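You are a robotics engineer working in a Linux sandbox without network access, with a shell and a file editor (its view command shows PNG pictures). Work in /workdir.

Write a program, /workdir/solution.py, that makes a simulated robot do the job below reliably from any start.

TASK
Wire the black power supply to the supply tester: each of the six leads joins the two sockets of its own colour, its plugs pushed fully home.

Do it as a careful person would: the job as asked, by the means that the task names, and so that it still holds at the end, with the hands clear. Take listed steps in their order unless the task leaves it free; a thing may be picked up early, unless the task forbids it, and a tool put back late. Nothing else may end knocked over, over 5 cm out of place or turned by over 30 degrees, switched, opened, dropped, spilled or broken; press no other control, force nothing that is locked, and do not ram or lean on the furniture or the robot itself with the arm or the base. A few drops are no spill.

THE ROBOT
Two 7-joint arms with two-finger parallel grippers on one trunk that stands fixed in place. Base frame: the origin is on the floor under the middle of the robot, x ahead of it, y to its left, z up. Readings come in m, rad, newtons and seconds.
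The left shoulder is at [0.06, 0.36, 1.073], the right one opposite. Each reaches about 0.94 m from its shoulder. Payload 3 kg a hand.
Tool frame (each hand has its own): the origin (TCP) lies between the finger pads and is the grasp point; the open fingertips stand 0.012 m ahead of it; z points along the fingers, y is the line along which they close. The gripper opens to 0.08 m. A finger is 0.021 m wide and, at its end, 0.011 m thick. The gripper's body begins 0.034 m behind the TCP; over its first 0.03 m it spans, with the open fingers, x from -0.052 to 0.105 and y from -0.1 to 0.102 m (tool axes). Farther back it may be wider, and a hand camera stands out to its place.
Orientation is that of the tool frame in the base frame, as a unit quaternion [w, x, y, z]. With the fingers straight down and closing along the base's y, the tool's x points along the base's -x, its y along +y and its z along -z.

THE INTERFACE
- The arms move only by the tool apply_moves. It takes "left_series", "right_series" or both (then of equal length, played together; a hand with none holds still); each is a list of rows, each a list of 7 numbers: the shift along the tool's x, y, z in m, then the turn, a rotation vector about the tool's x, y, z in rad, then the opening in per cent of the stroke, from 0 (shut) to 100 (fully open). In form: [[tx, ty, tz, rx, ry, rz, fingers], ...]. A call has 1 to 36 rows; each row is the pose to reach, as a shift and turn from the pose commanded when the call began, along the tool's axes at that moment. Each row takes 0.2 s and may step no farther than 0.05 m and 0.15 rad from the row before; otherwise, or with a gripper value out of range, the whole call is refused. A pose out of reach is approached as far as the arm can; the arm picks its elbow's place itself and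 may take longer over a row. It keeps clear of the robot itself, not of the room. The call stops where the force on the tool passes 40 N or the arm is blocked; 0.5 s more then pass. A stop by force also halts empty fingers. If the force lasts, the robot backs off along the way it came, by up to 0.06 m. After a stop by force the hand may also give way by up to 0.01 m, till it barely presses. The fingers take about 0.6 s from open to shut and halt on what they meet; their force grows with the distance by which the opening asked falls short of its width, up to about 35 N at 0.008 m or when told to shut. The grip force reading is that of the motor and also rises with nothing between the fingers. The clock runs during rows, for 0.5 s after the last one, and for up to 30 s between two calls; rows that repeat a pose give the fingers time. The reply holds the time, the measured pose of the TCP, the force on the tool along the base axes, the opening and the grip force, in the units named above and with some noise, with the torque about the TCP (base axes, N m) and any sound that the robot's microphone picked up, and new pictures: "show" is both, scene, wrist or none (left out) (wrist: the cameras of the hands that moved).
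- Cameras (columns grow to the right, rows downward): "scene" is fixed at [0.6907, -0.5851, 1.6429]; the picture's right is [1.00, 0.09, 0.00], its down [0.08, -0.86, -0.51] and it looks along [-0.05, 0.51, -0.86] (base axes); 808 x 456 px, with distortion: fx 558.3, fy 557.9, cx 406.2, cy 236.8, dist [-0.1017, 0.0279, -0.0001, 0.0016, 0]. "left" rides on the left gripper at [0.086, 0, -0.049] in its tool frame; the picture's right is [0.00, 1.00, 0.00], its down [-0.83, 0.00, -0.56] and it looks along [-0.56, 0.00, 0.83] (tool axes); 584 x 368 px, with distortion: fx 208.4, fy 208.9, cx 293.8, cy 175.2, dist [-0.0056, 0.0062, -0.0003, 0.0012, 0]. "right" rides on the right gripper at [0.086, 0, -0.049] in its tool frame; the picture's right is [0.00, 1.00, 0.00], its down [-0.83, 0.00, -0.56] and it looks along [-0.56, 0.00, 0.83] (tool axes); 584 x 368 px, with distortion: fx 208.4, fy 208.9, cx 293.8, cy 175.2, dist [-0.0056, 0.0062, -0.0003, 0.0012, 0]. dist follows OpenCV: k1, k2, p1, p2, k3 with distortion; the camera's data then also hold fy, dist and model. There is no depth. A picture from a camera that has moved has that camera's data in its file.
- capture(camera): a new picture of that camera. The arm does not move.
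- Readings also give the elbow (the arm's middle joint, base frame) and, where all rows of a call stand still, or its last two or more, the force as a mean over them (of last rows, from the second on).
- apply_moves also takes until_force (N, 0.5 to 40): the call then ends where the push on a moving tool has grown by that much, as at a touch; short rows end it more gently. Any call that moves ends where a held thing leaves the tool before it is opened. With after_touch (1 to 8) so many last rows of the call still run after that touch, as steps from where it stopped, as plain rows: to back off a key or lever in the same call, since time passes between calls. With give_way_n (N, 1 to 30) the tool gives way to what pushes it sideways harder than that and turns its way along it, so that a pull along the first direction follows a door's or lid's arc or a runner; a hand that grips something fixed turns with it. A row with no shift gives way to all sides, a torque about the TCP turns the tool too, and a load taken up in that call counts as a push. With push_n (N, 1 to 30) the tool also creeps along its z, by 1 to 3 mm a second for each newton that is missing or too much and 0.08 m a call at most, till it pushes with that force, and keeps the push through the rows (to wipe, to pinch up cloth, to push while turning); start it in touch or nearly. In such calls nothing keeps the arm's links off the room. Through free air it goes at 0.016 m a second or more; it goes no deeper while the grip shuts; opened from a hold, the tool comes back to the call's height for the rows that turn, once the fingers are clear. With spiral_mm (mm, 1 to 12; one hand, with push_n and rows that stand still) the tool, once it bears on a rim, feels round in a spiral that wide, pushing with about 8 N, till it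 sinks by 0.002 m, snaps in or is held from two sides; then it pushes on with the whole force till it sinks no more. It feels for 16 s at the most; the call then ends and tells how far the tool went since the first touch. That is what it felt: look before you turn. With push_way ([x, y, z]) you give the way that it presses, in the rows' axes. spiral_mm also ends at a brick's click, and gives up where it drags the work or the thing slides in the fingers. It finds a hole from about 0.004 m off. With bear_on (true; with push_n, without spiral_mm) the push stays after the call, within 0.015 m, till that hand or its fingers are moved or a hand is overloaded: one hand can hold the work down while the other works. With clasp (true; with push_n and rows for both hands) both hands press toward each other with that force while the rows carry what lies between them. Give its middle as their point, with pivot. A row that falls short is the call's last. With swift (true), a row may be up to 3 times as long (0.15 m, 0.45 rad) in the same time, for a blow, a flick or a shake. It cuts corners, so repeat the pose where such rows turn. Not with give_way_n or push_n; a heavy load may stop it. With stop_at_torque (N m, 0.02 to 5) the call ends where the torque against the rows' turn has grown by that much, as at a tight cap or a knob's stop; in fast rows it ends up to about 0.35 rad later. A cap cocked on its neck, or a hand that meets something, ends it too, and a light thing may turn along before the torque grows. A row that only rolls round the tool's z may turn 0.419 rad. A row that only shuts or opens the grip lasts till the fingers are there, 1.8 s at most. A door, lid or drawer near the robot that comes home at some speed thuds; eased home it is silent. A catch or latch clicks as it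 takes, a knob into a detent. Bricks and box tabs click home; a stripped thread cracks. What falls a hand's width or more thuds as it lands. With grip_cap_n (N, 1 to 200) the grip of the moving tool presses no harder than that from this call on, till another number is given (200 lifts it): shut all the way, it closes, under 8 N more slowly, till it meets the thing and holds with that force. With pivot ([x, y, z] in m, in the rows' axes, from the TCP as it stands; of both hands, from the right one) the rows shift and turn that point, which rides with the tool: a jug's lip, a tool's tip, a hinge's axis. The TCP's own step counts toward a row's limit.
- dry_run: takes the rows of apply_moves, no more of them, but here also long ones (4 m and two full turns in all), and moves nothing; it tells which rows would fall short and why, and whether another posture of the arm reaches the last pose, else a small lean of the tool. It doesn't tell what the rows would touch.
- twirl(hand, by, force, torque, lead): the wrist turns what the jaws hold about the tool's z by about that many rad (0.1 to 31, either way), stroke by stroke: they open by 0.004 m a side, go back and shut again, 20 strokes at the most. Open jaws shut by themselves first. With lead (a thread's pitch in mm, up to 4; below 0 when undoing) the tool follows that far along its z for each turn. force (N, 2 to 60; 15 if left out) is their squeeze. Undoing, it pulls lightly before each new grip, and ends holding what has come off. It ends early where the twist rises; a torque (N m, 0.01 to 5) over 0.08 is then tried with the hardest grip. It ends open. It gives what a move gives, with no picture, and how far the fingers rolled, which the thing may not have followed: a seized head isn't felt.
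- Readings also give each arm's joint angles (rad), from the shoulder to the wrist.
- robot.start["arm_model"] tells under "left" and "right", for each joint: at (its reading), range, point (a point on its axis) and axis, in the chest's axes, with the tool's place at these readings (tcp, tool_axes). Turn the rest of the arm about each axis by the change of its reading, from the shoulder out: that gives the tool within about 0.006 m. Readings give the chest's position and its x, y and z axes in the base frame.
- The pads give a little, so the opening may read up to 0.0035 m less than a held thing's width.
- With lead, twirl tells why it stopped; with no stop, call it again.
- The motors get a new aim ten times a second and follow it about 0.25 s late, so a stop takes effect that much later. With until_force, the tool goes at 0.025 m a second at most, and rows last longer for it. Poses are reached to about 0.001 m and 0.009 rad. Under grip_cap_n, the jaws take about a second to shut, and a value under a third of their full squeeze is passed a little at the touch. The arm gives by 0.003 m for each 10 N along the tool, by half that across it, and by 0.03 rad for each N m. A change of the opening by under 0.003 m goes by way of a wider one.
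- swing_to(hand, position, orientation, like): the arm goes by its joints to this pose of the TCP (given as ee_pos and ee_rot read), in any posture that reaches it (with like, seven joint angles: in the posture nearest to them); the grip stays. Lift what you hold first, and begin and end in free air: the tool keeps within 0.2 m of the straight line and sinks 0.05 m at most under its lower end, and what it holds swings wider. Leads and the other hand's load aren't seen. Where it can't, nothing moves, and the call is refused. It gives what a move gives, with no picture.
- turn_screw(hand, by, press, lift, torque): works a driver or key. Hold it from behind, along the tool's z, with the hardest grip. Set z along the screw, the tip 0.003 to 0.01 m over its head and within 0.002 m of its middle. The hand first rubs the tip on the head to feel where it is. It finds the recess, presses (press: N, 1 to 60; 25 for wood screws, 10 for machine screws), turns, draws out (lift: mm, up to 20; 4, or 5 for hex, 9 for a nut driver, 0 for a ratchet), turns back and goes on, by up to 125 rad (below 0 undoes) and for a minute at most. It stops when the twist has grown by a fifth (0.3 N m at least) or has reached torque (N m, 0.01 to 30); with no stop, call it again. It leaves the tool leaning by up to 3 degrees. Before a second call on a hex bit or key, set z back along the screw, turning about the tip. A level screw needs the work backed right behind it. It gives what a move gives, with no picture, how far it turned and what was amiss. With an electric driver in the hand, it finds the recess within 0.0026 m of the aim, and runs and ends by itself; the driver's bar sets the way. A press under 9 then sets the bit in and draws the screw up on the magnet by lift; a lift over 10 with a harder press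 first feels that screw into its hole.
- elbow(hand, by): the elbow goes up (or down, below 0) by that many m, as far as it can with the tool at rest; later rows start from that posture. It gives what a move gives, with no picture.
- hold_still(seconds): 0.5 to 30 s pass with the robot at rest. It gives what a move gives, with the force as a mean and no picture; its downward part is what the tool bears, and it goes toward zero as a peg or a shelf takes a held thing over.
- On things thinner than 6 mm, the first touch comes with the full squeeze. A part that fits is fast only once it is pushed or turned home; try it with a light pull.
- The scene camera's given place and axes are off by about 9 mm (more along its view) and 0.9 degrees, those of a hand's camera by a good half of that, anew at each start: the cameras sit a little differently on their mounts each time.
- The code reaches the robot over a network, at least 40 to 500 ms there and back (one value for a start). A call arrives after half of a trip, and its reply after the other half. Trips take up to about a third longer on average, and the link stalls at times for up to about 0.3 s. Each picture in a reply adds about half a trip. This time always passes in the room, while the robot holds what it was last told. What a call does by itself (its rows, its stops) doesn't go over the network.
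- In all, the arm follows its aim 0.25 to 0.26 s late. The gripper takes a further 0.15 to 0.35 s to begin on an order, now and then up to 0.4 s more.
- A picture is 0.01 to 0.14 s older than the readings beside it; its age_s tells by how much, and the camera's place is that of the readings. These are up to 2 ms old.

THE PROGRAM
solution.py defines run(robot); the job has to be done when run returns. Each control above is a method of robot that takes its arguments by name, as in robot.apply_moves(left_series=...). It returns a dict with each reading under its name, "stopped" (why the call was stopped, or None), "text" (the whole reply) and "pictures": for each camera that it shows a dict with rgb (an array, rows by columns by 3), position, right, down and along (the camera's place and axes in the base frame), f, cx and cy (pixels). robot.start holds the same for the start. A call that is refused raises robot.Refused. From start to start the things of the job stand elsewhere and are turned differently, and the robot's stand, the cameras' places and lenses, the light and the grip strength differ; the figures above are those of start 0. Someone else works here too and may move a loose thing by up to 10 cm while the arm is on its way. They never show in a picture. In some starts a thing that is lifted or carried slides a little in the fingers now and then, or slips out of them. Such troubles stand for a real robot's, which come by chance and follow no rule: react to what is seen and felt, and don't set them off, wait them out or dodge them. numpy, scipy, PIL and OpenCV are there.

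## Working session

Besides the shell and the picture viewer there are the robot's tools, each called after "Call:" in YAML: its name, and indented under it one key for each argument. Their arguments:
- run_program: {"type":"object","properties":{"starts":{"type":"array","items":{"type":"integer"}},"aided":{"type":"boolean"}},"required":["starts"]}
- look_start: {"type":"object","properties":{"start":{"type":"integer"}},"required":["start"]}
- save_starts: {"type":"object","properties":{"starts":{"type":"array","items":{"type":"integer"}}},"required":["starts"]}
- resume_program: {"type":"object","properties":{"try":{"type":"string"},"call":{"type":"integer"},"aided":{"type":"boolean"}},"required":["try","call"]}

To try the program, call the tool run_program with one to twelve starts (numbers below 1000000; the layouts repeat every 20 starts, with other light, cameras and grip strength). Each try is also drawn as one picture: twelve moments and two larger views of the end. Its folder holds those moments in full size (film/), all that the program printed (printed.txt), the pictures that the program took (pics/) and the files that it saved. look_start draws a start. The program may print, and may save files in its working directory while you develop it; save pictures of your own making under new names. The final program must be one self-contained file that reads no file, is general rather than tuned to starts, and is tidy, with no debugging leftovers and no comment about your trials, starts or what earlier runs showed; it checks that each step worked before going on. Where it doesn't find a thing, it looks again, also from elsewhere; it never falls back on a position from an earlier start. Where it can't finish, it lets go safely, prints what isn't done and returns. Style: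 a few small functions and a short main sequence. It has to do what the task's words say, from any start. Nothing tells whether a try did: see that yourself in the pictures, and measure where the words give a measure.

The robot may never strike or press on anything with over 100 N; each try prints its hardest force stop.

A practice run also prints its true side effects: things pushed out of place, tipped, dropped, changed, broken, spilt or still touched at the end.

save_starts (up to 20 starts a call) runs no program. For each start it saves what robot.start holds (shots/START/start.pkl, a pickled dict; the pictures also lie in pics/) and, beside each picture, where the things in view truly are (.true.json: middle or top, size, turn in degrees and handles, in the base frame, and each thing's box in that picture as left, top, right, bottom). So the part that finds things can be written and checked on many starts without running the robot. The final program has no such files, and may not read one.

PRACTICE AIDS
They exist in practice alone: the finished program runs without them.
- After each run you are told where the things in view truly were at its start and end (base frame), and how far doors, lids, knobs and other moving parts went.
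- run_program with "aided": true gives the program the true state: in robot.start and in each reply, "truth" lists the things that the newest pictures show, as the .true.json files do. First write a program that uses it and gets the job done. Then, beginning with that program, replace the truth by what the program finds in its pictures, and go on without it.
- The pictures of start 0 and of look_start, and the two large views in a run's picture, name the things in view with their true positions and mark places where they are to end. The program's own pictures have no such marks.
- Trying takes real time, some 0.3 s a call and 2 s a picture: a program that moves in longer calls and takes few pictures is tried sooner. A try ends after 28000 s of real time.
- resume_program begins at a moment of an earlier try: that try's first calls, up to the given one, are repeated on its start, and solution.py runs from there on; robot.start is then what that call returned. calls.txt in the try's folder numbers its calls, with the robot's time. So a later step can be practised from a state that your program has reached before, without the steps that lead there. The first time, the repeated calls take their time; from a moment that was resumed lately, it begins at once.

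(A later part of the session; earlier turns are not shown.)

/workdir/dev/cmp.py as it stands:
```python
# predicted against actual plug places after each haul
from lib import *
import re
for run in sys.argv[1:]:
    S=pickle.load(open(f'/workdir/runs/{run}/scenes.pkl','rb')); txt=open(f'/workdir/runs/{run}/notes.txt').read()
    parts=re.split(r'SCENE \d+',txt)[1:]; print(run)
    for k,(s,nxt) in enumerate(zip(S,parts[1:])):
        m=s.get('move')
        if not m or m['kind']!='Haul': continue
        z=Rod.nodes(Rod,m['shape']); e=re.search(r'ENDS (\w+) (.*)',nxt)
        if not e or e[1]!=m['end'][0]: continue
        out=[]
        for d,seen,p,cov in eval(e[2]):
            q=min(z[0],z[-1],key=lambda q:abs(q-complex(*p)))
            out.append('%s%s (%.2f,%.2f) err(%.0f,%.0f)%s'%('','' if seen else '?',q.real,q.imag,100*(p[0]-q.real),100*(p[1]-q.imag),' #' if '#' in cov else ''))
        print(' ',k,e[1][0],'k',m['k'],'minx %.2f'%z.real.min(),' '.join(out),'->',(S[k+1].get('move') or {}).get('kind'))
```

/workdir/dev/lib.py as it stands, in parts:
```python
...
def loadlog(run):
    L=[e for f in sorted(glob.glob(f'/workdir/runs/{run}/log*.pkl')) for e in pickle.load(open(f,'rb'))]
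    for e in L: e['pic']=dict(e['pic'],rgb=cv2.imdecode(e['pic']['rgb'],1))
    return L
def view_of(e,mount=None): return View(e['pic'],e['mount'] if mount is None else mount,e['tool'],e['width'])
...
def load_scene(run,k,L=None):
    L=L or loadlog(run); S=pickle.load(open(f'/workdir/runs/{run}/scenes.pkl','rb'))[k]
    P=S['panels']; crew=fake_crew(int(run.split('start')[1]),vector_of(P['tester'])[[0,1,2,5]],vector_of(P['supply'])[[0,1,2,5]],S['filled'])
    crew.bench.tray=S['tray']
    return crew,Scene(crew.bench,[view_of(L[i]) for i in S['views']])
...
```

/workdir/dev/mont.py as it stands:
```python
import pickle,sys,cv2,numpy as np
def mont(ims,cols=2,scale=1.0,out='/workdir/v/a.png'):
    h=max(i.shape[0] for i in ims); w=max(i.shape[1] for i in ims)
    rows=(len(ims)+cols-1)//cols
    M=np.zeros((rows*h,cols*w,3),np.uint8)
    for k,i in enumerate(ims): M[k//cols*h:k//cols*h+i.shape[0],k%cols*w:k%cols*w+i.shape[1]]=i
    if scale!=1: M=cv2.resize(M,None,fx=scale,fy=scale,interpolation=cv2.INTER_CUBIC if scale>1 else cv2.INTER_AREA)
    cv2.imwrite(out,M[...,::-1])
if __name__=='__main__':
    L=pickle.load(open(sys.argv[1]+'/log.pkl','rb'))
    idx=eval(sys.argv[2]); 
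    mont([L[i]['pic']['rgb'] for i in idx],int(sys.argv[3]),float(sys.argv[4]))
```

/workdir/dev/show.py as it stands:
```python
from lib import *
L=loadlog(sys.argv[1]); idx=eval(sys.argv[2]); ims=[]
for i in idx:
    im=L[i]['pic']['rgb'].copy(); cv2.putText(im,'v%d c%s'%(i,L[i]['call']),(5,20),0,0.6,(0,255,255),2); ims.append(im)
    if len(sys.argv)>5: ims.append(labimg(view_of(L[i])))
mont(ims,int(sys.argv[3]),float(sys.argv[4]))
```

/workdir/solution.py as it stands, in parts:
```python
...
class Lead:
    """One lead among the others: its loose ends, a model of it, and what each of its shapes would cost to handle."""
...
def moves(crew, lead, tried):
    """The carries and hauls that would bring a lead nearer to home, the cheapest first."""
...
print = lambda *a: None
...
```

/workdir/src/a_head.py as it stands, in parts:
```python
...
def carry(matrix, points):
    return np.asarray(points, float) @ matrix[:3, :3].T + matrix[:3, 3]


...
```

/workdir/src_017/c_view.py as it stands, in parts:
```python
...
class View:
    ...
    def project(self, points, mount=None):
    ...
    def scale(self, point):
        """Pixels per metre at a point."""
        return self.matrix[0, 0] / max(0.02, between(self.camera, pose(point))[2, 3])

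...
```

Call:
run_program:
  starts: [0,5,6,8]
  aided: true

```text
start 0: the program ran to its end; ended at 1740 s after 618 calls; force stops 0; side effects: none; picture: runs/019_start0/film.png
truly, at the start (base frame, m): white lead middle [0.411, 0.011, 0.744]; white plug middle [0.492, 0.112, 0.747], turned -54.0 degrees; white plug middle [0.533, 0.056, 0.747], turned -54.0 degrees; red lead middle [0.492, -0.114, 0.745]; red plug middle [0.549, -0.003, 0.747], turned -36.0 degrees; red plug middle [0.57, -0.021, 0.748], turned -29.0 degrees; blue lead middle [0.533, -0.125, 0.745]; blue plug middle [0.636, -0.053, 0.747], turned -64.0 degrees; blue plug middle [0.648, -0.089, 0.747], turned -61.0 degrees; purple lead middle [0.671, -0.201, 0.743]; purple plug middle [0.725, -0.088, 0.747], turned -36.0 degrees; purple plug middle [0.763, -0.116, 0.747], turned -36.0 degrees; yellow lead middle [0.739, -0.285, 0.743]; yellow plug middle [0.789, -0.171, 0.747], turned -34.0 degrees; yellow plug middle [0.826, -0.195, 0.747], turned -34.0 degrees; green lead middle [0.817, -0.351, 0.743]
truly, at the end (base frame, m): white lead middle [0.545, -0.02, 0.755]; white plug middle [0.57, 0.127, 0.766], turned -43.0 degrees; white plug middle [0.692, -0.004, 0.775], turned -52.0 degrees; red lead middle [0.626, -0.067, 0.777]; red plug middle [0.602, 0.096, 0.806], turned -44.0 degrees; red plug middle [0.797, -0.102, 0.776], turned -45.0 degrees; blue lead middle [0.599, -0.063, 0.754]; blue plug middle [0.61, 0.087, 0.766], turned -44.0 degrees; blue plug middle [0.737, -0.043, 0.776], turned -45.0 degrees; purple lead middle [0.685, -0.108, 0.773]; purple plug middle [0.636, 0.062, 0.806], turned -45.0 degrees; purple plug middle [0.858, -0.16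, 0.776], turned -45.0 degrees; yellow lead middle [0.608, -0.028, 0.785]; yellow plug middle [0.766, -0.072, 0.776], turned -49.0 degrees; yellow plug middle [0.568, 0.13, 0.806], turned -44.0 degrees; green lead middle [0.661, -0.105, 0.76]

start 5: the program ran to its end; ended at 2103 s after 836 calls; force stops 0; side effects: none; picture: runs/019_start5/film.png
truly, at the start (base frame, m): white lead middle [0.365, -0.036, 0.744]; white plug middle [0.451, 0.062, 0.747], turned -57.0 degrees; white plug middle [0.489, 0.004, 0.747], turned -57.0 degrees; red lead middle [0.408, -0.164, 0.743]; red plug middle [0.5, -0.079, 0.747], turned -58.0 degrees; red plug middle [0.525, -0.119, 0.747], turned -58.0 degrees; blue lead middle [0.527, -0.223, 0.743]; blue plug middle [0.59, -0.117, 0.747], turned -40.0 degrees; blue plug middle [0.621, -0.142, 0.747], turned -40.0 degrees; purple lead middle [0.591, -0.288, 0.745]; purple plug middle [0.648, -0.173, 0.747], turned -36.0 degrees; purple plug middle [0.681, -0.207, 0.747], turned -36.0 degrees; yellow lead middle [0.61, -0.353, 0.745]; yellow plug middle [0.7, -0.273, 0.748], turned -59.0 degrees; yellow plug middle [0.726, -0.301, 0.747], turned -57.0 degrees; green lead middle [0.685, -0.466, 0.743]
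truly, at the end (base frame, m): white lead middle [0.471, -0.085, 0.755]; white plug middle [0.494, 0.062, 0.766], turned -44.0 degrees; white plug middle [0.619, -0.066, 0.775], turned -48.0 degrees; red lead middle [0.543, -0.388, 0.743]; red plug middle [0.485, -0.231, 0.747], turned 7.0 degrees; red plug middle [0.68, -0.341, 0.747], turned -52.0 degrees; blue lead middle [0.523, -0.113, 0.759]; blue plug middle [0.658, -0.108, 0.776], turned -47.0 degrees; blue plug middle [0.534, 0.022, 0.766], turned -44.0 degrees; purple lead middle [0.636, -0.294, 0.76]; purple plug middle [0.77, -0.233, 0.776], turned 132.0 degrees; purple plug middle [0.632, -0.194, 0.751], turned 103.0 degrees; yellow lead middle [0.556, -0.113, 0.787]; yellow plug middle [0.685, -0.139, 0.776], turned -49.0 degrees; yellow plug middle [0.493, 0.06, 0.806], turned -30.0 degrees; green lead middle [0.59, -0.159, 0.763]

start 6: the program ran to its end; ended at 1844 s after 787 calls; force stops 0; side effects: none; picture: runs/019_start6/film.png
truly, at the start (base frame, m): white lead middle [0.435, -0.02, 0.744]; white plug middle [0.475, 0.103, 0.747], turned -33.0 degrees; white plug middle [0.532, 0.065, 0.747], turned -33.0 degrees; red lead middle [0.51, -0.085, 0.745]; red plug middle [0.575, 0.025, 0.747], turned -38.0 degrees; red plug middle [0.599, -0.004, 0.747], turned -37.0 degrees; blue lead middle [0.532, -0.144, 0.745]; blue plug middle [0.627, -0.078, 0.748], turned -68.0 degrees; blue plug middle [0.648, -0.09, 0.747], turned -60.0 degrees; purple lead middle [0.638, -0.229, 0.743]; purple plug middle [0.695, -0.117, 0.747], turned -38.0 degrees; purple plug middle [0.732, -0.146, 0.747], turned -38.0 degrees; yellow lead middle [0.707, -0.297, 0.743];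 yellow plug middle [0.765, -0.187, 0.747], turned -38.0 degrees; yellow plug middle [0.799, -0.214, 0.747], turned -38.0 degrees; green lead middle [0.796, -0.346, 0.743]
truly, at the end (base frame, m): white lead middle [0.55, -0.023, 0.755]; white plug middle [0.564, 0.13, 0.766], turned -39.0 degrees; white plug middle [0.692, 0.002, 0.775], turned -49.0 degrees; red lead middle [0.617, -0.072, 0.789]; red plug middle [0.597, 0.1, 0.806], turned -42.0 degrees; red plug middle [0.785, -0.104, 0.777], turned -49.0 degrees; blue lead middle [0.603, -0.042, 0.758]; blue plug middle [0.603, 0.092, 0.768], turned -47.0 degrees; blue plug middle [0.73, -0.041, 0.776], turned -49.0 degrees; purple lead middle [0.671, -0.109, 0.778]; purple plug middle [0.631, 0.067, 0.806], turned -45.0 degrees; purple plug middle [0.841, -0.167, 0.776], turned -49.0 degrees; yellow lead middle [0.599, -0.033, 0.783]; yellow plug middle [0.758, -0.072, 0.776], turned -49.0 degrees; yellow plug middle [0.563, 0.135, 0.806], turned -44.0 degrees; green lead middle [0.664, -0.089, 0.768]

start 8: the program ran to its end; ended at 1777 s after 687 calls; force stops 0; side effects: none; picture: runs/019_start8/film.png
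truly, at the start (base frame, m): white lead middle [0.367, -0.067, 0.744]; white plug middle [0.425, 0.048, 0.747], turned -42.0 degrees; white plug middle [0.476, 0.002, 0.747], turned -42.0 degrees; red lead middle [0.488, -0.192, 0.747]; red plug middle [0.494, -0.072, 0.747], turned -17.0 degrees; red plug middle [0.53, -0.071, 0.748], turned -10.0 degrees; blue lead middle [0.525, -0.19, 0.743]; blue plug middle [0.601, -0.092, 0.747], turned -47.0 degrees; blue plug middle [0.626, -0.12, 0.747], turned -44.0 degrees; purple lead middle [0.566, -0.261, 0.743]; purple plug middle [0.647, -0.163, 0.747], turned -51.0 degrees; purple plug middle [0.674, -0.202, 0.747], turned -51.0 degrees; yellow lead middle [0.661, -0.355, 0.743]; yellow plug middle [0.726, -0.249, 0.747], turned -41.0 degrees; yellow plug middle [0.758, -0.278, 0.747], turned -41.0 degrees; green lead middle [0.708, -0.475, 0.743]
truly, at the end (base frame, m): white lead middle [0.474, -0.085, 0.756]; white plug middle [0.489, 0.066, 0.766], turned -42.0 degrees; white plug middle [0.623, -0.067, 0.775], turned -45.0 degrees; red lead middle [0.562, -0.138, 0.774]; red plug middle [0.521, 0.035, 0.806], turned -45.0 degrees; red plug middle [0.722, -0.167, 0.776], turned -45.0 degrees; blue lead middle [0.516, -0.12, 0.757]; blue plug middle [0.53, 0.026, 0.766], turned -44.0 degrees; blue plug middle [0.663, -0.107, 0.776], turned -47.0 degrees; purple lead middle [0.608, -0.171, 0.775]; purple plug middle [0.555, 0.001, 0.806], turned -44.0 degrees; purple plug middle [0.781, -0.226, 0.776], turned -46.0 degrees; yellow lead middle [0.532, -0.103, 0.777]; yellow plug middle [0.693, -0.137, 0.776], turned -46.0 degrees; yellow plug middle [0.488, 0.069, 0.806], turned -44.0 degrees; green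 lead middle [0.602, -0.149, 0.766]
```

```bash
cd /workdir; for s in 0 5 6 8; do dev/s 019_start$s 120 | sed 's/ OK \[[^O]*$/ OK/'; done; cd dev; python3 cmp.py 019_start{0,5,6,8}
```

```text
s0 v12] PICK white tester .330 [-.067 .271 -.179] 30 .052 via [-.13 .28] OK
s1 v19] PICK white supply .000 [-.11 .279 .807] 30 .054 via [-.109 .296] OK
s2 v26] PICK blue tester .575 [-.095 .084 -.266] 30 .025 via [-.16 .12] OK
s3 v33] PICK blue supply .005 [-.046 .155 .305] 30 .024 via [-.096 .242] OK
s4 v45] HAUL green 12 .653 [-.134 -.193 .521] to [-.27 .012 1.768] lift .018
s5 v51] PICK green supply .262 [-.24 .087 1.452] 30 .028 via [-.28 .12] OK
s6 v58] PICK green tester .000 [-.129 -.094 -1.223] 30 .024 via [-.1 -.07] OK
s7 v65] HAUL yellow 10 .364 [-.152 -.037 .169] to [-.274 -.114 1.12 ] lift .012
s8 v71] PICK yellow tester .194 [-.246 -.052 1.144] 30 .032 via [-.28 -. ] OK
s9 v78] PICK yellow supply .158 [-.11 -.129 -.972] 30 .032 via [-.094 .298] OK
s10 v85] HAUL purple 27 .452 [-.24 -.004 -.265] to [-.299 -.211 -.072] lift .012
s11 v91] PICK purple supply .145 [-.155 -.034 .782] 30 .035 via [-.22 .2 ] OK
s12 v98] PICK purple tester .001 [-.179 -.021 -1.461] 30 .035 via [-.1 -.113] OK
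s13 v105] HAUL red 23 .450 [-.225 .19 .301] to [-.292 -.128 1.291] lift .012
s14 v111] HAUL red 13 .294 [-.202 .032 1.187] to [-.212 -.099 1.247] lift .012
s15 v117] PICK red tester .174 [-.179 -.012 1.12 ] 30 .035 via [-.1 -.12] OK
s16 v124] HAUL red 15 .484 [-.174 -.013 -.205] to [-.246 -.087 1.311] lift .012
s17 v130] PICK red supply .002 [-.225 .017 1.76 ] 30 .035 via [-.095 .25 ] OK
s18 v137] DONE 12 []
s18 v137] cpu 339.017

s0 v12] PICK white tester .266 [-.05 .249 -.147] 30 .055 via [-.16 .2 ] OK
s1 v19] PICK white supply .001 [-.09 .283 .718] 30 .057 via [-.11 .284] OK
s2 v29] PICK blue supply .588 [-.049 .053 .154] 40 .023 via [-.131 -.2 ] OK
s3 v36] PICK blue tester .000 [-.127 .061 -1.214] 30 .028 via [-.1 .055]
s3 v38] pushed False [-.005 .000 .002
s3 v38] pushed False [-.005 .000 .002
s3 v39] pushed False [-.005 -.000 .001
s3 v39] pushed False [-.005 -.000 .002
s3 v39] SETBACK the blue plug does not latch in the tester
s4 v44] PICK blue tester .060 [-.121 .064 -1.069] 35 .028 via [-.1 .056]
s4 v46] pushed False [-.005 .001 .003
s4 v46] pushed False [-.005 .001 .003
s4 v47] pushed False [-.007 .000 .003
s4 v47] SETBACK the blue plug does not latch in the tester
s5 v52] PICK blue tester .240 [-.121 .067 -.894] 30 .028 via [-.1 .056]
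s5 v54] pushed False [-.005 .000 .003
s5 v54] pushed False [-.005 .000 .003
s5 v55] pushed False [-.005 .000 .002
s5 v55] pushed False [-.004 .000 .003
s5 v55] SETBACK the blue plug does not latch in the tester
s6 v60] HAUL blue 8 .475 [-.149 .103 -1.063] to [-.248 .04 .636] lift .012
s7 v66] PICK blue tester .000 [-.218 .011 -.64 ] 30 .028 via [-.1 .055] OK
s8 v73] HAUL green 19 .275 [-.225 -.256 .252] to [-.278 -.108 -1.1 ] lift .018
s9 v79] PICK green tester .063 [-.142 -.187 -.745] 30 .028 via [-.1 -.08] OK
s10 v86] PICK green supply .090 [-.189 -.243 -1.484] 30 .028 via [-.103 .186] OK
s11 v93] HAUL yellow 19 .271 [-.219 -.078 -.495] to [-.253 -.251 -.265] lift .012
s12 v99] PICK yellow tester .116 [-.085 -.118 .397] 30 .032 via [-.16 . ]
s12 v100] SETBACK stop row 3 (right hand): the held thing left the tool; the commanded pose is now the measured one
s13 v105] PICK yellow tester .304 [-.069 -.139 .153] 30 .032 via [-.13 -.04] OK
s14 v112] PICK yellow supply .16 [-.095 -.238 -1.108] 30 .032 via [-.111 .286] OK
s15 v119] HAUL purple 17 .528 [-.174 .093 -.786] to [-.255 -.055 1.335] lift .012
s16 v125] PICK purple tester .428 [-.147 .088 .572] 30 .031 via [-.28 .2 ] OK
s17 v132] SETBACK no arm can get at the purple lead
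s18 v137] HAUL purple 23 .244 [-.174 .06 1.361] to [-.245 -.122 1.403] lift .012
s18 v138] hauled False [.6 2.3 .8] .003
s19 v143] HAUL purple 17 .232 [-.185 .022 .915] to [-.219 -.106 1.057] lift .012
s19 v144] hauled False [ 1.4 3.4 -.2] .003
s20 v149] HAUL purple 23 .262 [-.204 -.025 1.36 ] to [-.229 -.163 1.459] lift .012
s20 v150] hauled False [.6 3.5 .3] .003
s21 v155] HAUL purple 12 .302 [-.152 .033 .104] to [-.214 -.071 1.063] lift .020
s21 v156] hauled False [.8 2.6 .1] .003
s22 v161] HAUL purple 27 .328 [-.215 -.074 -1.547] to [-.216 -.21 -.626] lift .012
s22 v162] hauled False [-.8 2.5 -.5] .003
s23 v167] SETBACK no arm can get at the red lead
s24 v172] HAUL red 21 .731 [-.266 .169 -.211] to [-.263 -.139 -.122] lift .012
s25 v178] CRASH limit
s25 v178] cpu 453.640

s0 v12] PICK white tester .216 [-.061 .275 .23 ] 30 .055 via [-.1 .28] OK
s1 v19] PICK white supply .0 [-.143 .285 .965] 30 .057 via [-.113 .286] OK
s2 v26] PICK blue tester .612 [-.097 .064 -.545] 30 .024 via [-.19 .12] OK
s3 v38] HAUL blue 11 .282 [-.106 .164 .009] to [-.232 .02 1.405] lift .038
s4 v44] PICK blue supply .009 [-.154 .042 -.249] 30 .028 via [-.108 .231]
s4 v45] SETBACK the fingers closed to .019 m on the blue plug
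s5 v50] PICK blue supply .069 [-.154 .04 -.264] 35 .028 via [-.109 .231]
s5 v51] SETBACK the fingers closed to .019 m on the blue plug
s6 v56] PICK blue supply .249 [-.154 .039 -.287] 40 .028 via [-.108 .23 ]
s6 v57] SETBACK the fingers closed to .019 m on the blue plug
s7 v62] PICK blue supply .549 [-.154 .039 -.275] 30 .028 via [-.108 .231]
s7 v63] SETBACK the fingers closed to .019 m on the blue plug
s8 v68] HAUL blue 7 .533 [-.196 .05 -.308] to [-.166 .064 -.414] lift .014
s9 v74] PICK blue supply .003 [-.12 .055 -.126] 30 .024 via [-.108 .231]
s9 v75] SETBACK the fingers closed to .019 m on the blue plug
s10 v80] HAUL green 7 2.109 [-.105 -.189 .109] to [-.246 .234 1.278] lift .032
s11 v86] PICK green supply .295 [-.117 -.113 -1.08 ] 30 .024 via [-.1 -.16] OK
s12 v93] PICK green tester .050 [-.163 .329 1.167] 30 .028 via [-.1 -.07] OK
s13 v100] HAUL blue 10 .644 [-.189 .055 -.089] to [-.159 -.135 -.477] lift .018
s14 v106] PICK blue supply .243 [-.122 -.06 -.63 ] 30 .024 via [-.107 .231]
s14 v108] pushed False [-.005 -.002 .001 OK
s15 v113] HAUL yellow 10 .238 [-.141 -.173 -.2 ] to [-.208 -.176 -.575] lift .012
s16 v119] PICK yellow tester .041 [-.102 -.161 -.417] 30 .032 via [-.1 -.16] OK
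s17 v126] PICK yellow supply .144 [-.14 -.187 -1.278] 30 .032 via [-.112 .29 ] OK
s18 v133] HAUL purple 17 .245 [-.189 .002 -.101] to [-.276 -.147 1.256] lift .012
s19 v139] PICK purple tester .037 [-.138 -.053 .987] 30 .035 via [-.1 -.08] OK
s20 v146] PICK purple supply .001 [-.212 .041 1.505] 30 .035 via [-.103 .196] OK
s21 v153] HAUL red 23 .350 [-.319 .066 -.008] to [-.216 -.161 1.284] lift .012
s22 v159] PICK red supply .214 [-.196 .077 1.309] 35 .035 via [-.28 -.04] OK
s23 v166] PICK red tester .000 [-.191 .054 -1.281] 30 .031 via [-.1 -.029] OK
s24 v173] DONE 12 []
s24 v173] cpu 352.766

s0 v12] PICK white tester .323 [-.054 .266 .048] 30 .055 via [-.16 .2 ] OK
s1 v19] PICK white supply .000 [-.111 .297 .919] 30 .057 via [-.113 .293] OK
s2 v30] HAUL blue 19 .910 [-.175 .069 .034] to [-.288 -.073 -.197] lift .012
s3 v36] PICK blue supply .199 [-.173 .051 .513] 30 .028 via [-.1 .32] OK
s4 v43] PICK blue tester .000 [-.136 .065 -.987] 30 .028 via [-.1 .056] OK
s5 v50] HAUL green 12 .429 [-.2 -.2 -.07] to [-.227 .022 -.156] lift .012
s5 v51] SETBACK the fingers came down on something
s6 v56] HAUL green 7 .521 [-.167 -.184 .46 ] to [-.18 .023 .979] lift .012
s7 v62] PICK green tester .231 [-.154 .057 1.051] 30 .028 via [-.28 .08] OK
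s8 v69] PICK green supply .084 [-.095 -.194 -.867] 30 .028 via [-.1 .203] OK
s9 v76] HAUL yellow 11 .149 [-.128 -.136 .036] to [-.205 -.115 -.8 ] lift .012
s10 v82] PICK yellow tester .095 [-.103 -.099 -.353] 30 .032 via [-.1 -.08] OK
s11 v89] PICK yellow supply .157 [-.141 -.179 -1.256] 30 .032 via [-.1 .303] OK
s12 v96] HAUL purple 19 .954 [-.198 .044 -.193] to [-.25 -.144 -.039] lift .012
s13 v102] HAUL purple 15 .511 [-.225 -.123 .311] to [-.23 -.092 1.091] lift .012
s14 v108] PICK purple tester .118 [-.102 -.089 .657] 30 .035 via [-.1 -.16] OK
s15 v115] PICK purple supply .002 [-.156 .031 1.327] 30 .035 via [-.1 .207] OK
s16 v122] HAUL red 19 .388 [-.188 .095 .638] to [-.214 -.143 1.07 ] lift .012
s17 v128] HAUL red 17 .376 [-.229 -.08 .686] to [-.252 -.176 .468] lift .012
s18 v134] HAUL red 27 .253 [-.271 -.072 .699] to [-.297 -.196 1.149] lift .012
s19 v140] PICK red supply .211 [-.19 -.021 1.076] 30 .035 via [-.19 .24] OK
s20 v147] PICK red tester .061 [-.189 .091 -.985] 35 .031 via [-.1 -.028] OK
s21 v154] DONE 12 []
s21 v154] cpu 336.008
019_start0
  4 g k 12 minx -0.30  (-0.06,-0.20) err(2,-1)  (-0.25,0.10) err(1,-1) -> Carry
  7 y k 10 minx -0.32  (-0.17,-0.07) err(0,-0)  (-0.24,-0.04) err(-0,-0) -> Carry
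  10 p k 27 minx -0.33  (-0.13,-0.08) err(1,-2)  (-0.16,-0.03) err(1,0) -> Carry
  13 r k 23 minx -0.28  (-0.21,0.06) err(-2,1)  (-0.21,0.06) err(6,6) # -> Haul
  14 r k 13 minx -0.34  (-0.23,0.02) err(2,-5)  (-0.17,0.00) err(-1,-1) -> Carry
  16 r k 15 minx -0.22  (-0.20,0.05) err(-3,-2) -> Carry
019_start5
  6 b k 8 minx -0.25  (-0.18,0.04) err(-3,-3) -> Carry
  8 g k 19 minx -0.30  (-0.19,-0.23) err(-1,0)  (-0.13,-0.20) err(-1,1) -> Carry
  11 y k 19 minx -0.32  (-0.10,-0.11) err(2,-1)  (-0.09,-0.23) err(1,-4) -> Carry
  15 p k 17 minx -0.30  (-0.19,0.06) err(5,3)  (-0.12,0.00) err(3,-0) # -> Carry
  18 p k 23 minx -0.25  (-0.12,-0.01) err(5,1) # -> Haul
  19 p k 17 minx -0.23  (-0.12,-0.02) err(4,2) # -> Haul
  20 p k 23 minx -0.23  (-0.13,-0.02) err(6,2) # -> Haul
  21 p k 12 minx -0.23 ? (-0.15,-0.01) err(6,2) # -> Haul
  24 r k 21 minx -0.34  (-0.19,0.08) err(-2,1)  (-0.11,-0.06) err(-2,-8) # -> None
019_start6
  3 b k 11 minx -0.23  (-0.22,0.12) err(8,-8) -> Carry
  8 b k 7 minx -0.23  (-0.12,0.03) err(1,2) -> Carry
  10 g k 7 minx -0.32  (-0.24,0.28) err(3,1)  (-0.25,-0.14) err(14,2) -> Carry
  13 b k 10 minx -0.23  (-0.09,-0.16) err(-3,9) # -> Carry
  15 y k 10 minx -0.32  (-0.10,-0.17) err(1,0)  (-0.14,-0.22) err(-0,0) -> Carry
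  18 p k 17 minx -0.29  (-0.15,-0.04) err(2,-0)  (-0.22,-0.02) err(-1,-0) -> Carry
  21 r k 23 minx -0.28  (-0.18,0.02) err(-1,7)  (-0.18,0.02) err(0,-0) -> Carry
019_start8
  2 b k 19 minx -0.36  (-0.13,0.07) err(-3,-1)  (-0.13,-0.06) err(-3,6) -> Carry
  5 g k 12 minx -0.34  (-0.12,-0.19) err(0,3)  (-0.12,-0.19) err(2,-0) -> Haul
  6 g k 7 minx -0.30  (-0.07,-0.21) err(-2,-0)  (-0.15,0.07) err(-0,-0) -> Carry
  9 y k 11 minx -0.31  (-0.09,-0.10) err(-1,0)  (-0.14,-0.17) err(-0,-0) -> Carry
  12 p k 19 minx -0.28  (-0.11,-0.08) err(-1,1)  (-0.11,-0.08) err(0,-1) -> Haul
  13 p k 15 minx -0.30  (-0.09,-0.08) err(-0,-0)  (-0.16,0.00) err(-0,0) -> Carry
  16 r k 19 minx -0.30  (-0.15,-0.00) err(3,-0) #  (-0.20,0.03) err(6,14) # -> Haul
  17 r k 17 minx -0.33  (-0.19,0.07) err(4,2) #  (-0.13,-0.10) err(-1,0) -> Haul
  18 r k 27 minx -0.30  (-0.20,-0.00) err(1,-1)  (-0.14,-0.09) err(-6,-1) -> Carry
```

```bash
cd /workdir; for r in runs/019_* runs/017_* runs/018*; do echo $r $(stat -c '%y' $r/solution.py $r/notes.txt $r/film.png | cut -c12-19); done; nproc; uptime; ps aux --sort=-%cpu | head -5 | cut -c1-200; cd dev; python3 - <<'E'
from lib import *
import lib,cProfile,pstats
lib.note=lambda *a:None
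L=loadlog('019_start8')
def f():
    crew,scene=load_scene('019_start8',12,L); lead=Lead(scene,'purple'); next(moves(crew,lead,[]))
p=cProfile.Profile(); p.runcall(f); s=pstats.Stats(p); s.sort_stats('cumtime')
for (fn,ln,name),v in sorted(s.stats.items(),key=lambda kv:-kv[1][3])[:42]: print(name,ln,v[0],round(v[2],2),round(v[3],2),end=' | ')
E
```

```text
runs/019_start0 17:15:37 18:02:42 00:00:00
runs/019_start5 17:15:38 18:14:25 00:00:00
runs/019_start6 17:15:37 18:08:45 00:00:00
runs/019_start8 17:15:37 18:02:11 00:00:00
runs/017_start0 15:27:58 16:12:54 00:00:00
runs/017_start11 15:28:20 16:14:00 00:00:00
runs/017_start19 15:28:22 16:07:57 00:00:00
runs/017_start5 15:27:58 16:17:19 00:00:00
runs/017_start6 15:27:58 16:16:58 00:00:00
runs/017_start9 15:27:57 16:00:48 00:00:00
runs/018_start9 16:42:12 17:08:11 00:00:00
2
 18:16:39 up  1:44,  0 users,  load average: 0.16, 0.32, 0.42
USER       PID %CPU %MEM    VSZ   RSS TTY      STAT START   TIME COMMAND
root      1453  0.6  0.0      0     0 ?        I    16:50   0:34 [kdamond.0]
root         1  0.5  0.3  67200 12620 ?        S<Ll 16:31   0:33 /process_api --firecracker-init --addr 0.0.0.0:2024 --max-ws-buffer-size 32768 --block-local-connections --log-vsock-port 5002 --contro
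root      1831  0.0  0.0      0     0 ?        I    18:16   0:00 [kworker/0:2-events]
f 5 1 0.0 20.82 | moves 1466 2 0.0 13.64 | <built-in method builtins.next> 0 1 0.0 13.64 | options 1428 1 0.0 10.41 | drag 1102 7 0.31 8.98 | averaged 1123 5 0.0 7.92 | foresee 1369 5 0.02 7.92 | flex 1093 213 4.01 7.91 | search 1403 1 0.01 7.61 | __init__ 1140 1 0.0 5.76 | loose_ends 883 1 0.0 5.69 | plugs 847 1 0.05 5.26 | loose_plugs 727 5 0.02 5.18 | find_plugs 585 5 0.01 3.43 | solve 382 213 3.32 3.34 | find_holds 1335 1 0.0 2.9 | foresee_carries 1302 2 0.0 2.44 | __init__ 556 19 0.79 2.29 | <built-in method builtins.sorted> 0 922 0.0 2.19 | cable_holds 1265 144 0.12 2.19 | nodes 1089 766 1.82 1.98 | fit_plug 622 5 0.0 1.56 | load_scene 50 1 0.0 1.42 | fit 409 15 0.0 1.23 | inner 684 15 0.0 1.23 | least_squares 266 15 0.0 1.23 | <method 'reduce' of 'numpy.ufunc' objects> 0 17521 1.2 1.2 | __ua_function__ 18 91 0.0 1.2 | _execute_nD 52 91 0.0 1.19 | call_minpack 46 15 0.0 1.15 | <built-in method scipy.optimize._minpack._lmder> 0 15 0.01 1.09 | <built-in method builtins.max> 0 745 0.0 1.01 | <genexpr> 598 45 0.0 1.01 | best 572 36 0.18 1.01 | approx_derivative 278 283 0.02 1.0 | jac 739 298 0.0 0.98 | _update_jac 702 298 0.0 0.96 | __call__ 438 268 0.01 0.96 | solve 153 15 0.21 0.94 | pressed 755 654 0.21 0.92 | __call__ 413 1984 0.01 0.92 | wear 1198 7 0.01 0.91 | 
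```

```bash
cd /workdir; for r in runs/011_* runs/010_*; do echo -n "$(basename $r) $(stat -c '%y' $r/solution.py $r/notes.txt | cut -c12-16 | tr '\n' ' ')| "; done; echo; dev/n 019_start5 36 39 170 | grep -v "plug blue\|solid"; dev/n 019_start6 44 45 200
```

```text
011_start0 13:36 14:15 | 011_start1 13:36 14:14 | 011_start13 13:36 14:02 | 011_start14 13:36 14:18 | 011_start16 13:36 14:24 | 011_start18 13:36 14:12 | 011_start19 13:36 14:22 | 011_start2 13:36 14:16 | 011_start3 13:36 14:20 | 011_start4 13:36 14:20 | 011_start5 13:36 14:22 | 011_start7 13:36 14:19 | 010_start0 12:16 12:26 | 010_start2 12:16 12:45 | 010_start5 12:16 12:39 | 010_start9 12:16 13:04 | 
[87 209 v26] grips False 35 [0.0246 0.0125] False False 0.0025
[87 209 v26] grips False 40 [0.0246 0.0108] False False 0.0103
[87 209 v26] grips False 30 [0.0246 0.0125] False False -0.0049
[87 209 v26] grips False 35 [0.0246 0.0125] False False 0.0025
[136 345 v38] HAUL blue 11 0.2821 [-0.106 0.164 0.009] to [-0.232 0.02 1.405] lift 0.038
[145 368 v39] hauled True [ 0.4 1.1 -0.2] 0.0037
```

```bash
cd /workdir/dev; python3 show.py 019_start5 "[37,38,39,46,68,126,128,133,139]" 3 0.9
```

```text
(no output)
```

View /workdir/v/a.png

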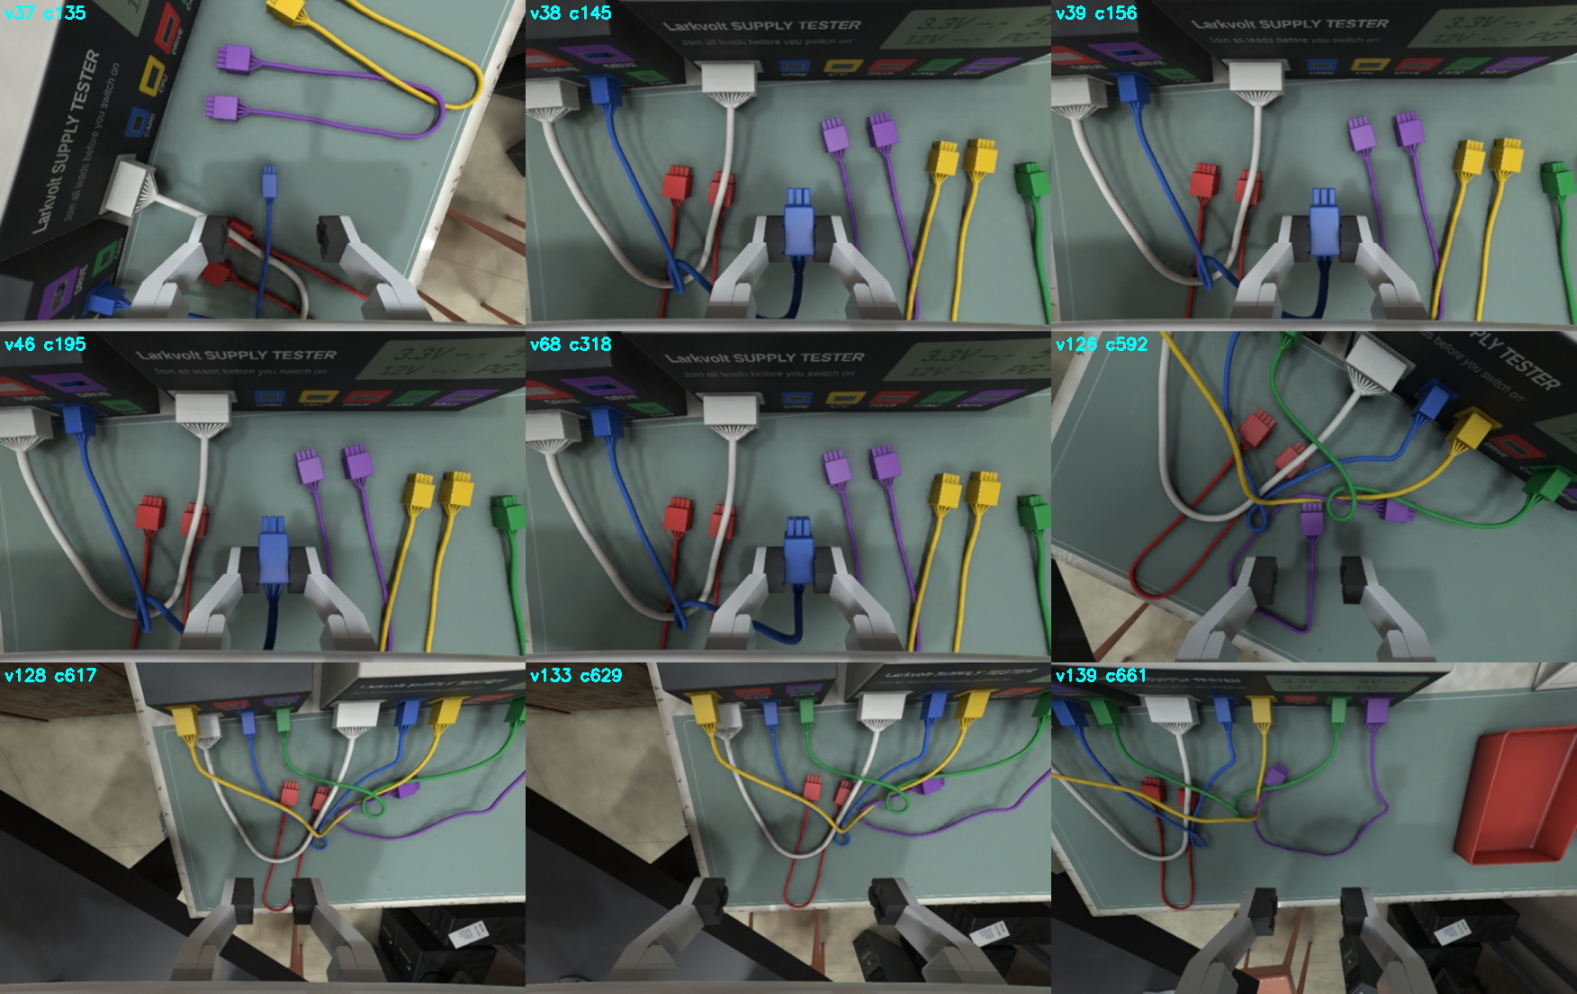

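```bash
cd /workdir; cat dev/n; grep " v3[6-9]\]\| v4[4-6]\]" runs/019_start5/notes.txt | grep -v "solid\|grips\|travel" | cut -c1-200 | head -32; grep " v4[45]\]" runs/019_start6/notes.txt | grep -v "solid\|grips\|travel" | cut -c1-200
```

```text
#!/bin/bash
# dev/n run from to
grep -v "\] track\|\] travel\|apply_moves snap\|\] ready\|\] plug \|  solid\|\] sight\|\] pinch\|  places\|\] SURVEY\|  width" /workdir/runs/$1/notes.txt | sed 's/  */ /g' | cut -c1-${4:-150} | sed -n "${2:-1},${3:-200}p"
[133 351 v36] SURVEY 0.0348 0.15 1.0 left
[133 351 v36] track supply 90 [ 0.0006 -0.0007 -0.0003]
[133 351 v36] track tester 52 [-0.0006 -0.0005 -0.0004]
[133 351 v36] SCENE 3 7332
[133 351 v36] plug blue 0.8262 0.9667 [-0.1266  0.0612  0.0071  0.0568  0.2115 -1.2024] err [-1.1 -0.2 -1.9] 1 tilt 77
[133 351 v36] ENDS blue [(True, True, [-0.123, 0.053], '................................................')]
[134 358 v36] PICK blue tester 0.0001 [-0.127  0.061 -1.214] 30 0.028 via [-0.1    0.055]
[135 359 v37] plug blue 0.8667 0.7053 [-0.127   0.0614  0.007  -0.0666 -0.0348 -1.1904] err [-1.4 -0.5 -2. ] 2 tilt 77
[141 370 v37] pinch 0.028 True [ 0.0008 -0.001   0.0004] 0.7566 [ 0.5 -0.2  0.3]
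[142 372 v37]   width 0.0147 0.016
[145 381 v38] sight [0.8 0.7 0. ] 0.0147
[145 381 v38] hold 0.7736 [-0.1 -0.1 -2.2] [-0.1  2.5 -1. ] err [-2.   0.  -1.1] 1 tilt 79
[145 381 v38] track tester 91 [ 0.0005 -0.0002 -0.003 ]
[150 392 v38] ready [-0.0134  0.0003 -0.0006 -0.0038 -0.0017  0.0031] [-0.1 -0.2 -0.4]
[151 403 v38]    apply_moves None stopped in row 4 (left hand): it sank and bears again, or is held from two sides; the commanded pose is now th ['the left tool went since the first touch: [0.0021, 0.
[151 403 v38] pushed False [-0.0055  0.0007  0.0026 -0.0103  0.0469 -0.0206] [-0.5 -1.4 -0.7]
[152 404 v38] pushed False [-0.0052  0.0008  0.0026 -0.0083  0.0617 -0.0235] [-17.9  -9.3   0.1] again
[156 413 v39] sight [0.  0.2 0.1] 0.0147
[156 413 v39] hold 0.7692 [-0.3  0.1 -2. ] [ 0.1  2.2 -0.3] err [-1.5 -0.5 -1.3] -0 tilt 79
[156 413 v39] track tester 87 [-0.0002  0.      0.    ]
[161 425 v39] ready [-0.0126 -0.001   0.0004 -0.0017 -0.0045 -0.0003] [ 0.8 -0.2 -0.3]
[162 433 v39]    apply_moves None stopped in row 4 (left hand): it sank and bears again, or is held from two sides; the commanded pose is now th ['the left tool went since the first touch: [0.0027, 0.
[162 433 v39] pushed False [-0.0052 -0.0001  0.0019  0.0006  0.0193  0.0159] [-0.8  0.  -1. ]
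[163 434 v39] pushed False [-0.0051 -0.0001  0.0021 -0.0013  0.0294  0.012 ] [-11.7  -8.7   0.5] again
[171 453 v39] SETBACK the blue plug does not latch in the tester 
[183 472 v44] SURVEY 0.2071 0.2 1.0 left
[183 472 v44] track supply 87 [-0.0003 -0.      0.0004]
[183 472 v44] track tester 30 [-0.0003 -0.0002  0.0055]
[183 472 v44] SCENE 4 7071
[183 472 v44] plug blue 0.8517 0.9111 [-0.121   0.0639  0.0073 -0.0176  0.0482 -1.0679] err [-0.8  0.3 -2.7] 5 tilt 71
[183 472 v44] ENDS blue [(True, True, [-0.117, 0.056], '................................................')]
[184 480 v44] PICK blue tester 0.0602 [-0.121  0.064 -1.069] 35 0.028 via [-0.1    0.056]
[165 401 v44] SURVEY 0.0396 0.15 1.0 left
[165 401 v44] track supply 98 [ 0.     -0.0008 -0.0035]
[165 401 v44] track tester 43 [-0.0006 -0.0015 -0.0039]
[165 401 v44] SCENE 4 6827
[165 401 v44] plug blue 0.7798 0.989 [-0.1536  0.0416  0.0077  0.1252  0.0467 -0.2527] err [ 0.3  0.2 -2.1] -1 tilt 89
[165 401 v44] ENDS blue [(True, True, [-0.145, 0.039], '.............')]
[166 407 v44] PICK blue supply 0.0094 [-0.154  0.042 -0.249] 30 0.028 via [-0.108  0.231]
[167 408 v45] plug blue 0.674 0.6374 [-0.1543  0.041   0.0076  0.1011  0.0046 -0.2186] err [-0.3 -0.6 -2.2] 1 tilt 89
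[173 418 v45] pinch 0.028 True [0.0007 0.0002 0.0006] 0.7565 [ 0.1 -0.1  0.1]
[174 420 v45]   width 0.0194 0.016
[178 426 v45] SETBACK the fingers closed to 0.0194 m on the blue plug 
```

```bash
cd /workdir/dev; cat > crop.py <<'E'
# crop.py RUN "[views]" x y z half cols : crops round a bench point
from lib import *
L=loadlog(sys.argv[1]); S=pickle.load(open(f'/workdir/runs/{sys.argv[1]}/scenes.pkl','rb'))[-1]; F=S['panels']['tester']; ims=[]
p=carry(F,[float(x) for x in sys.argv[3:6]]); half=float(sys.argv[6])
for i in eval(sys.argv[2]):
    v=view_of(L[i]); c=v.project(p); r=half*v.scale(p); k=190/r
    im=cv2.warpAffine(L[i]['pic']['rgb'],np.array([[k,0,190-k*c[0]],[0,k,190-k*c[1]]]),(380,380),flags=cv2.INTER_CUBIC)
    cv2.putText(im,'v%d'%i,(5,20),0,0.6,(0,255,255),2); ims.append(im)
mont(ims,int(sys.argv[7]),1.0)
E
python3 crop.py 019_start5 "[115,116,121,122,145,146,148,149,157,158,163,166]" -0.13 0.05 0.01 0.1 4
```

```text
(no output)
```

View /workdir/v/a.png

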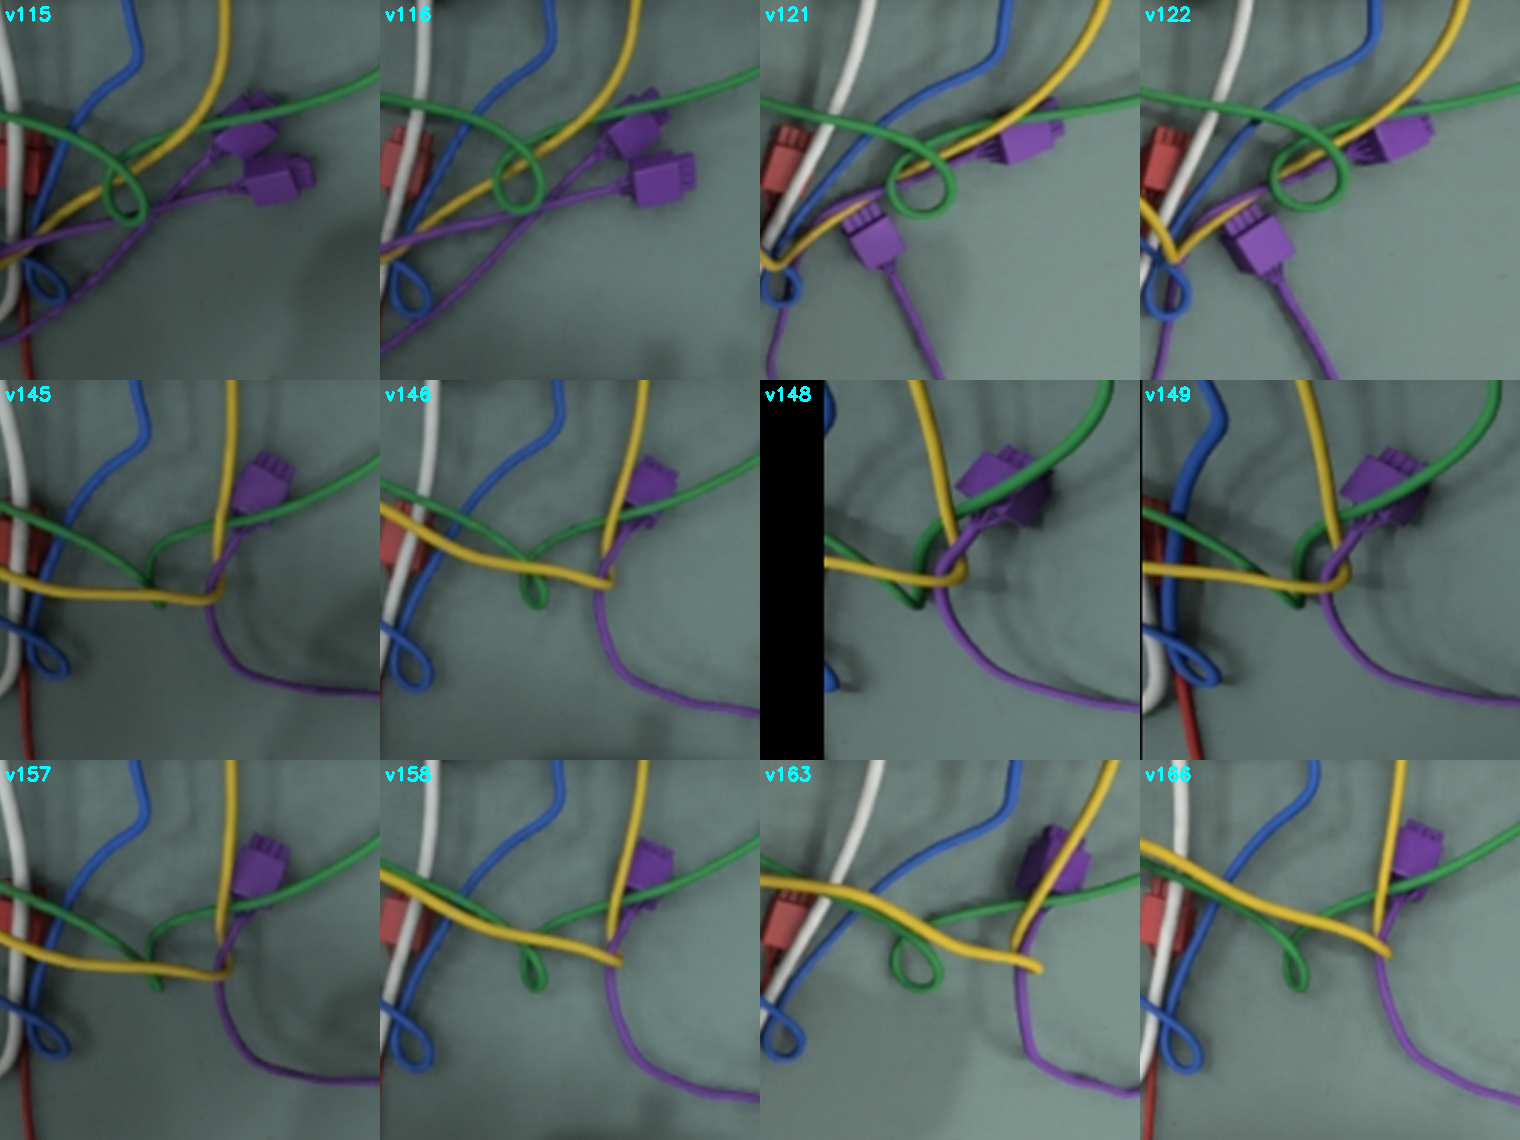

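```bash
cd /workdir/dev; python3 crop.py 019_start5 "[70,77,84,91,97,103,110,117]" -0.18 -0.08 0.0 0.19 4; grep ENDS ../runs/019_start5/notes.txt | sed -n 12,16p | cut -c1-220
```

```text
[436 1085 v93] ENDS yellow [(True, True, [-0.06, -0.112], '............................#'), (False, True, [-0.081, -0.142], '................................')]
[466 1171 v99] ENDS yellow [(True, True, [-0.077, -0.114], '................................'), (False, True, [-0.087, -0.261], '................................')]
[492 1223 v105] ENDS yellow [(True, True, [-0.06, -0.138], '............................#...'), (False, True, [-0.079, -0.26], '................................')]
[523 1304 v112] ENDS yellow [(True, True, [-0.091, -0.246], '................................................')]
[556 1396 v119] ENDS purple [(True, True, [-0.118, -0.02], '...........#.........#..........'), (False, True, [-0.086, -0.003], '##...................#..........')]
```

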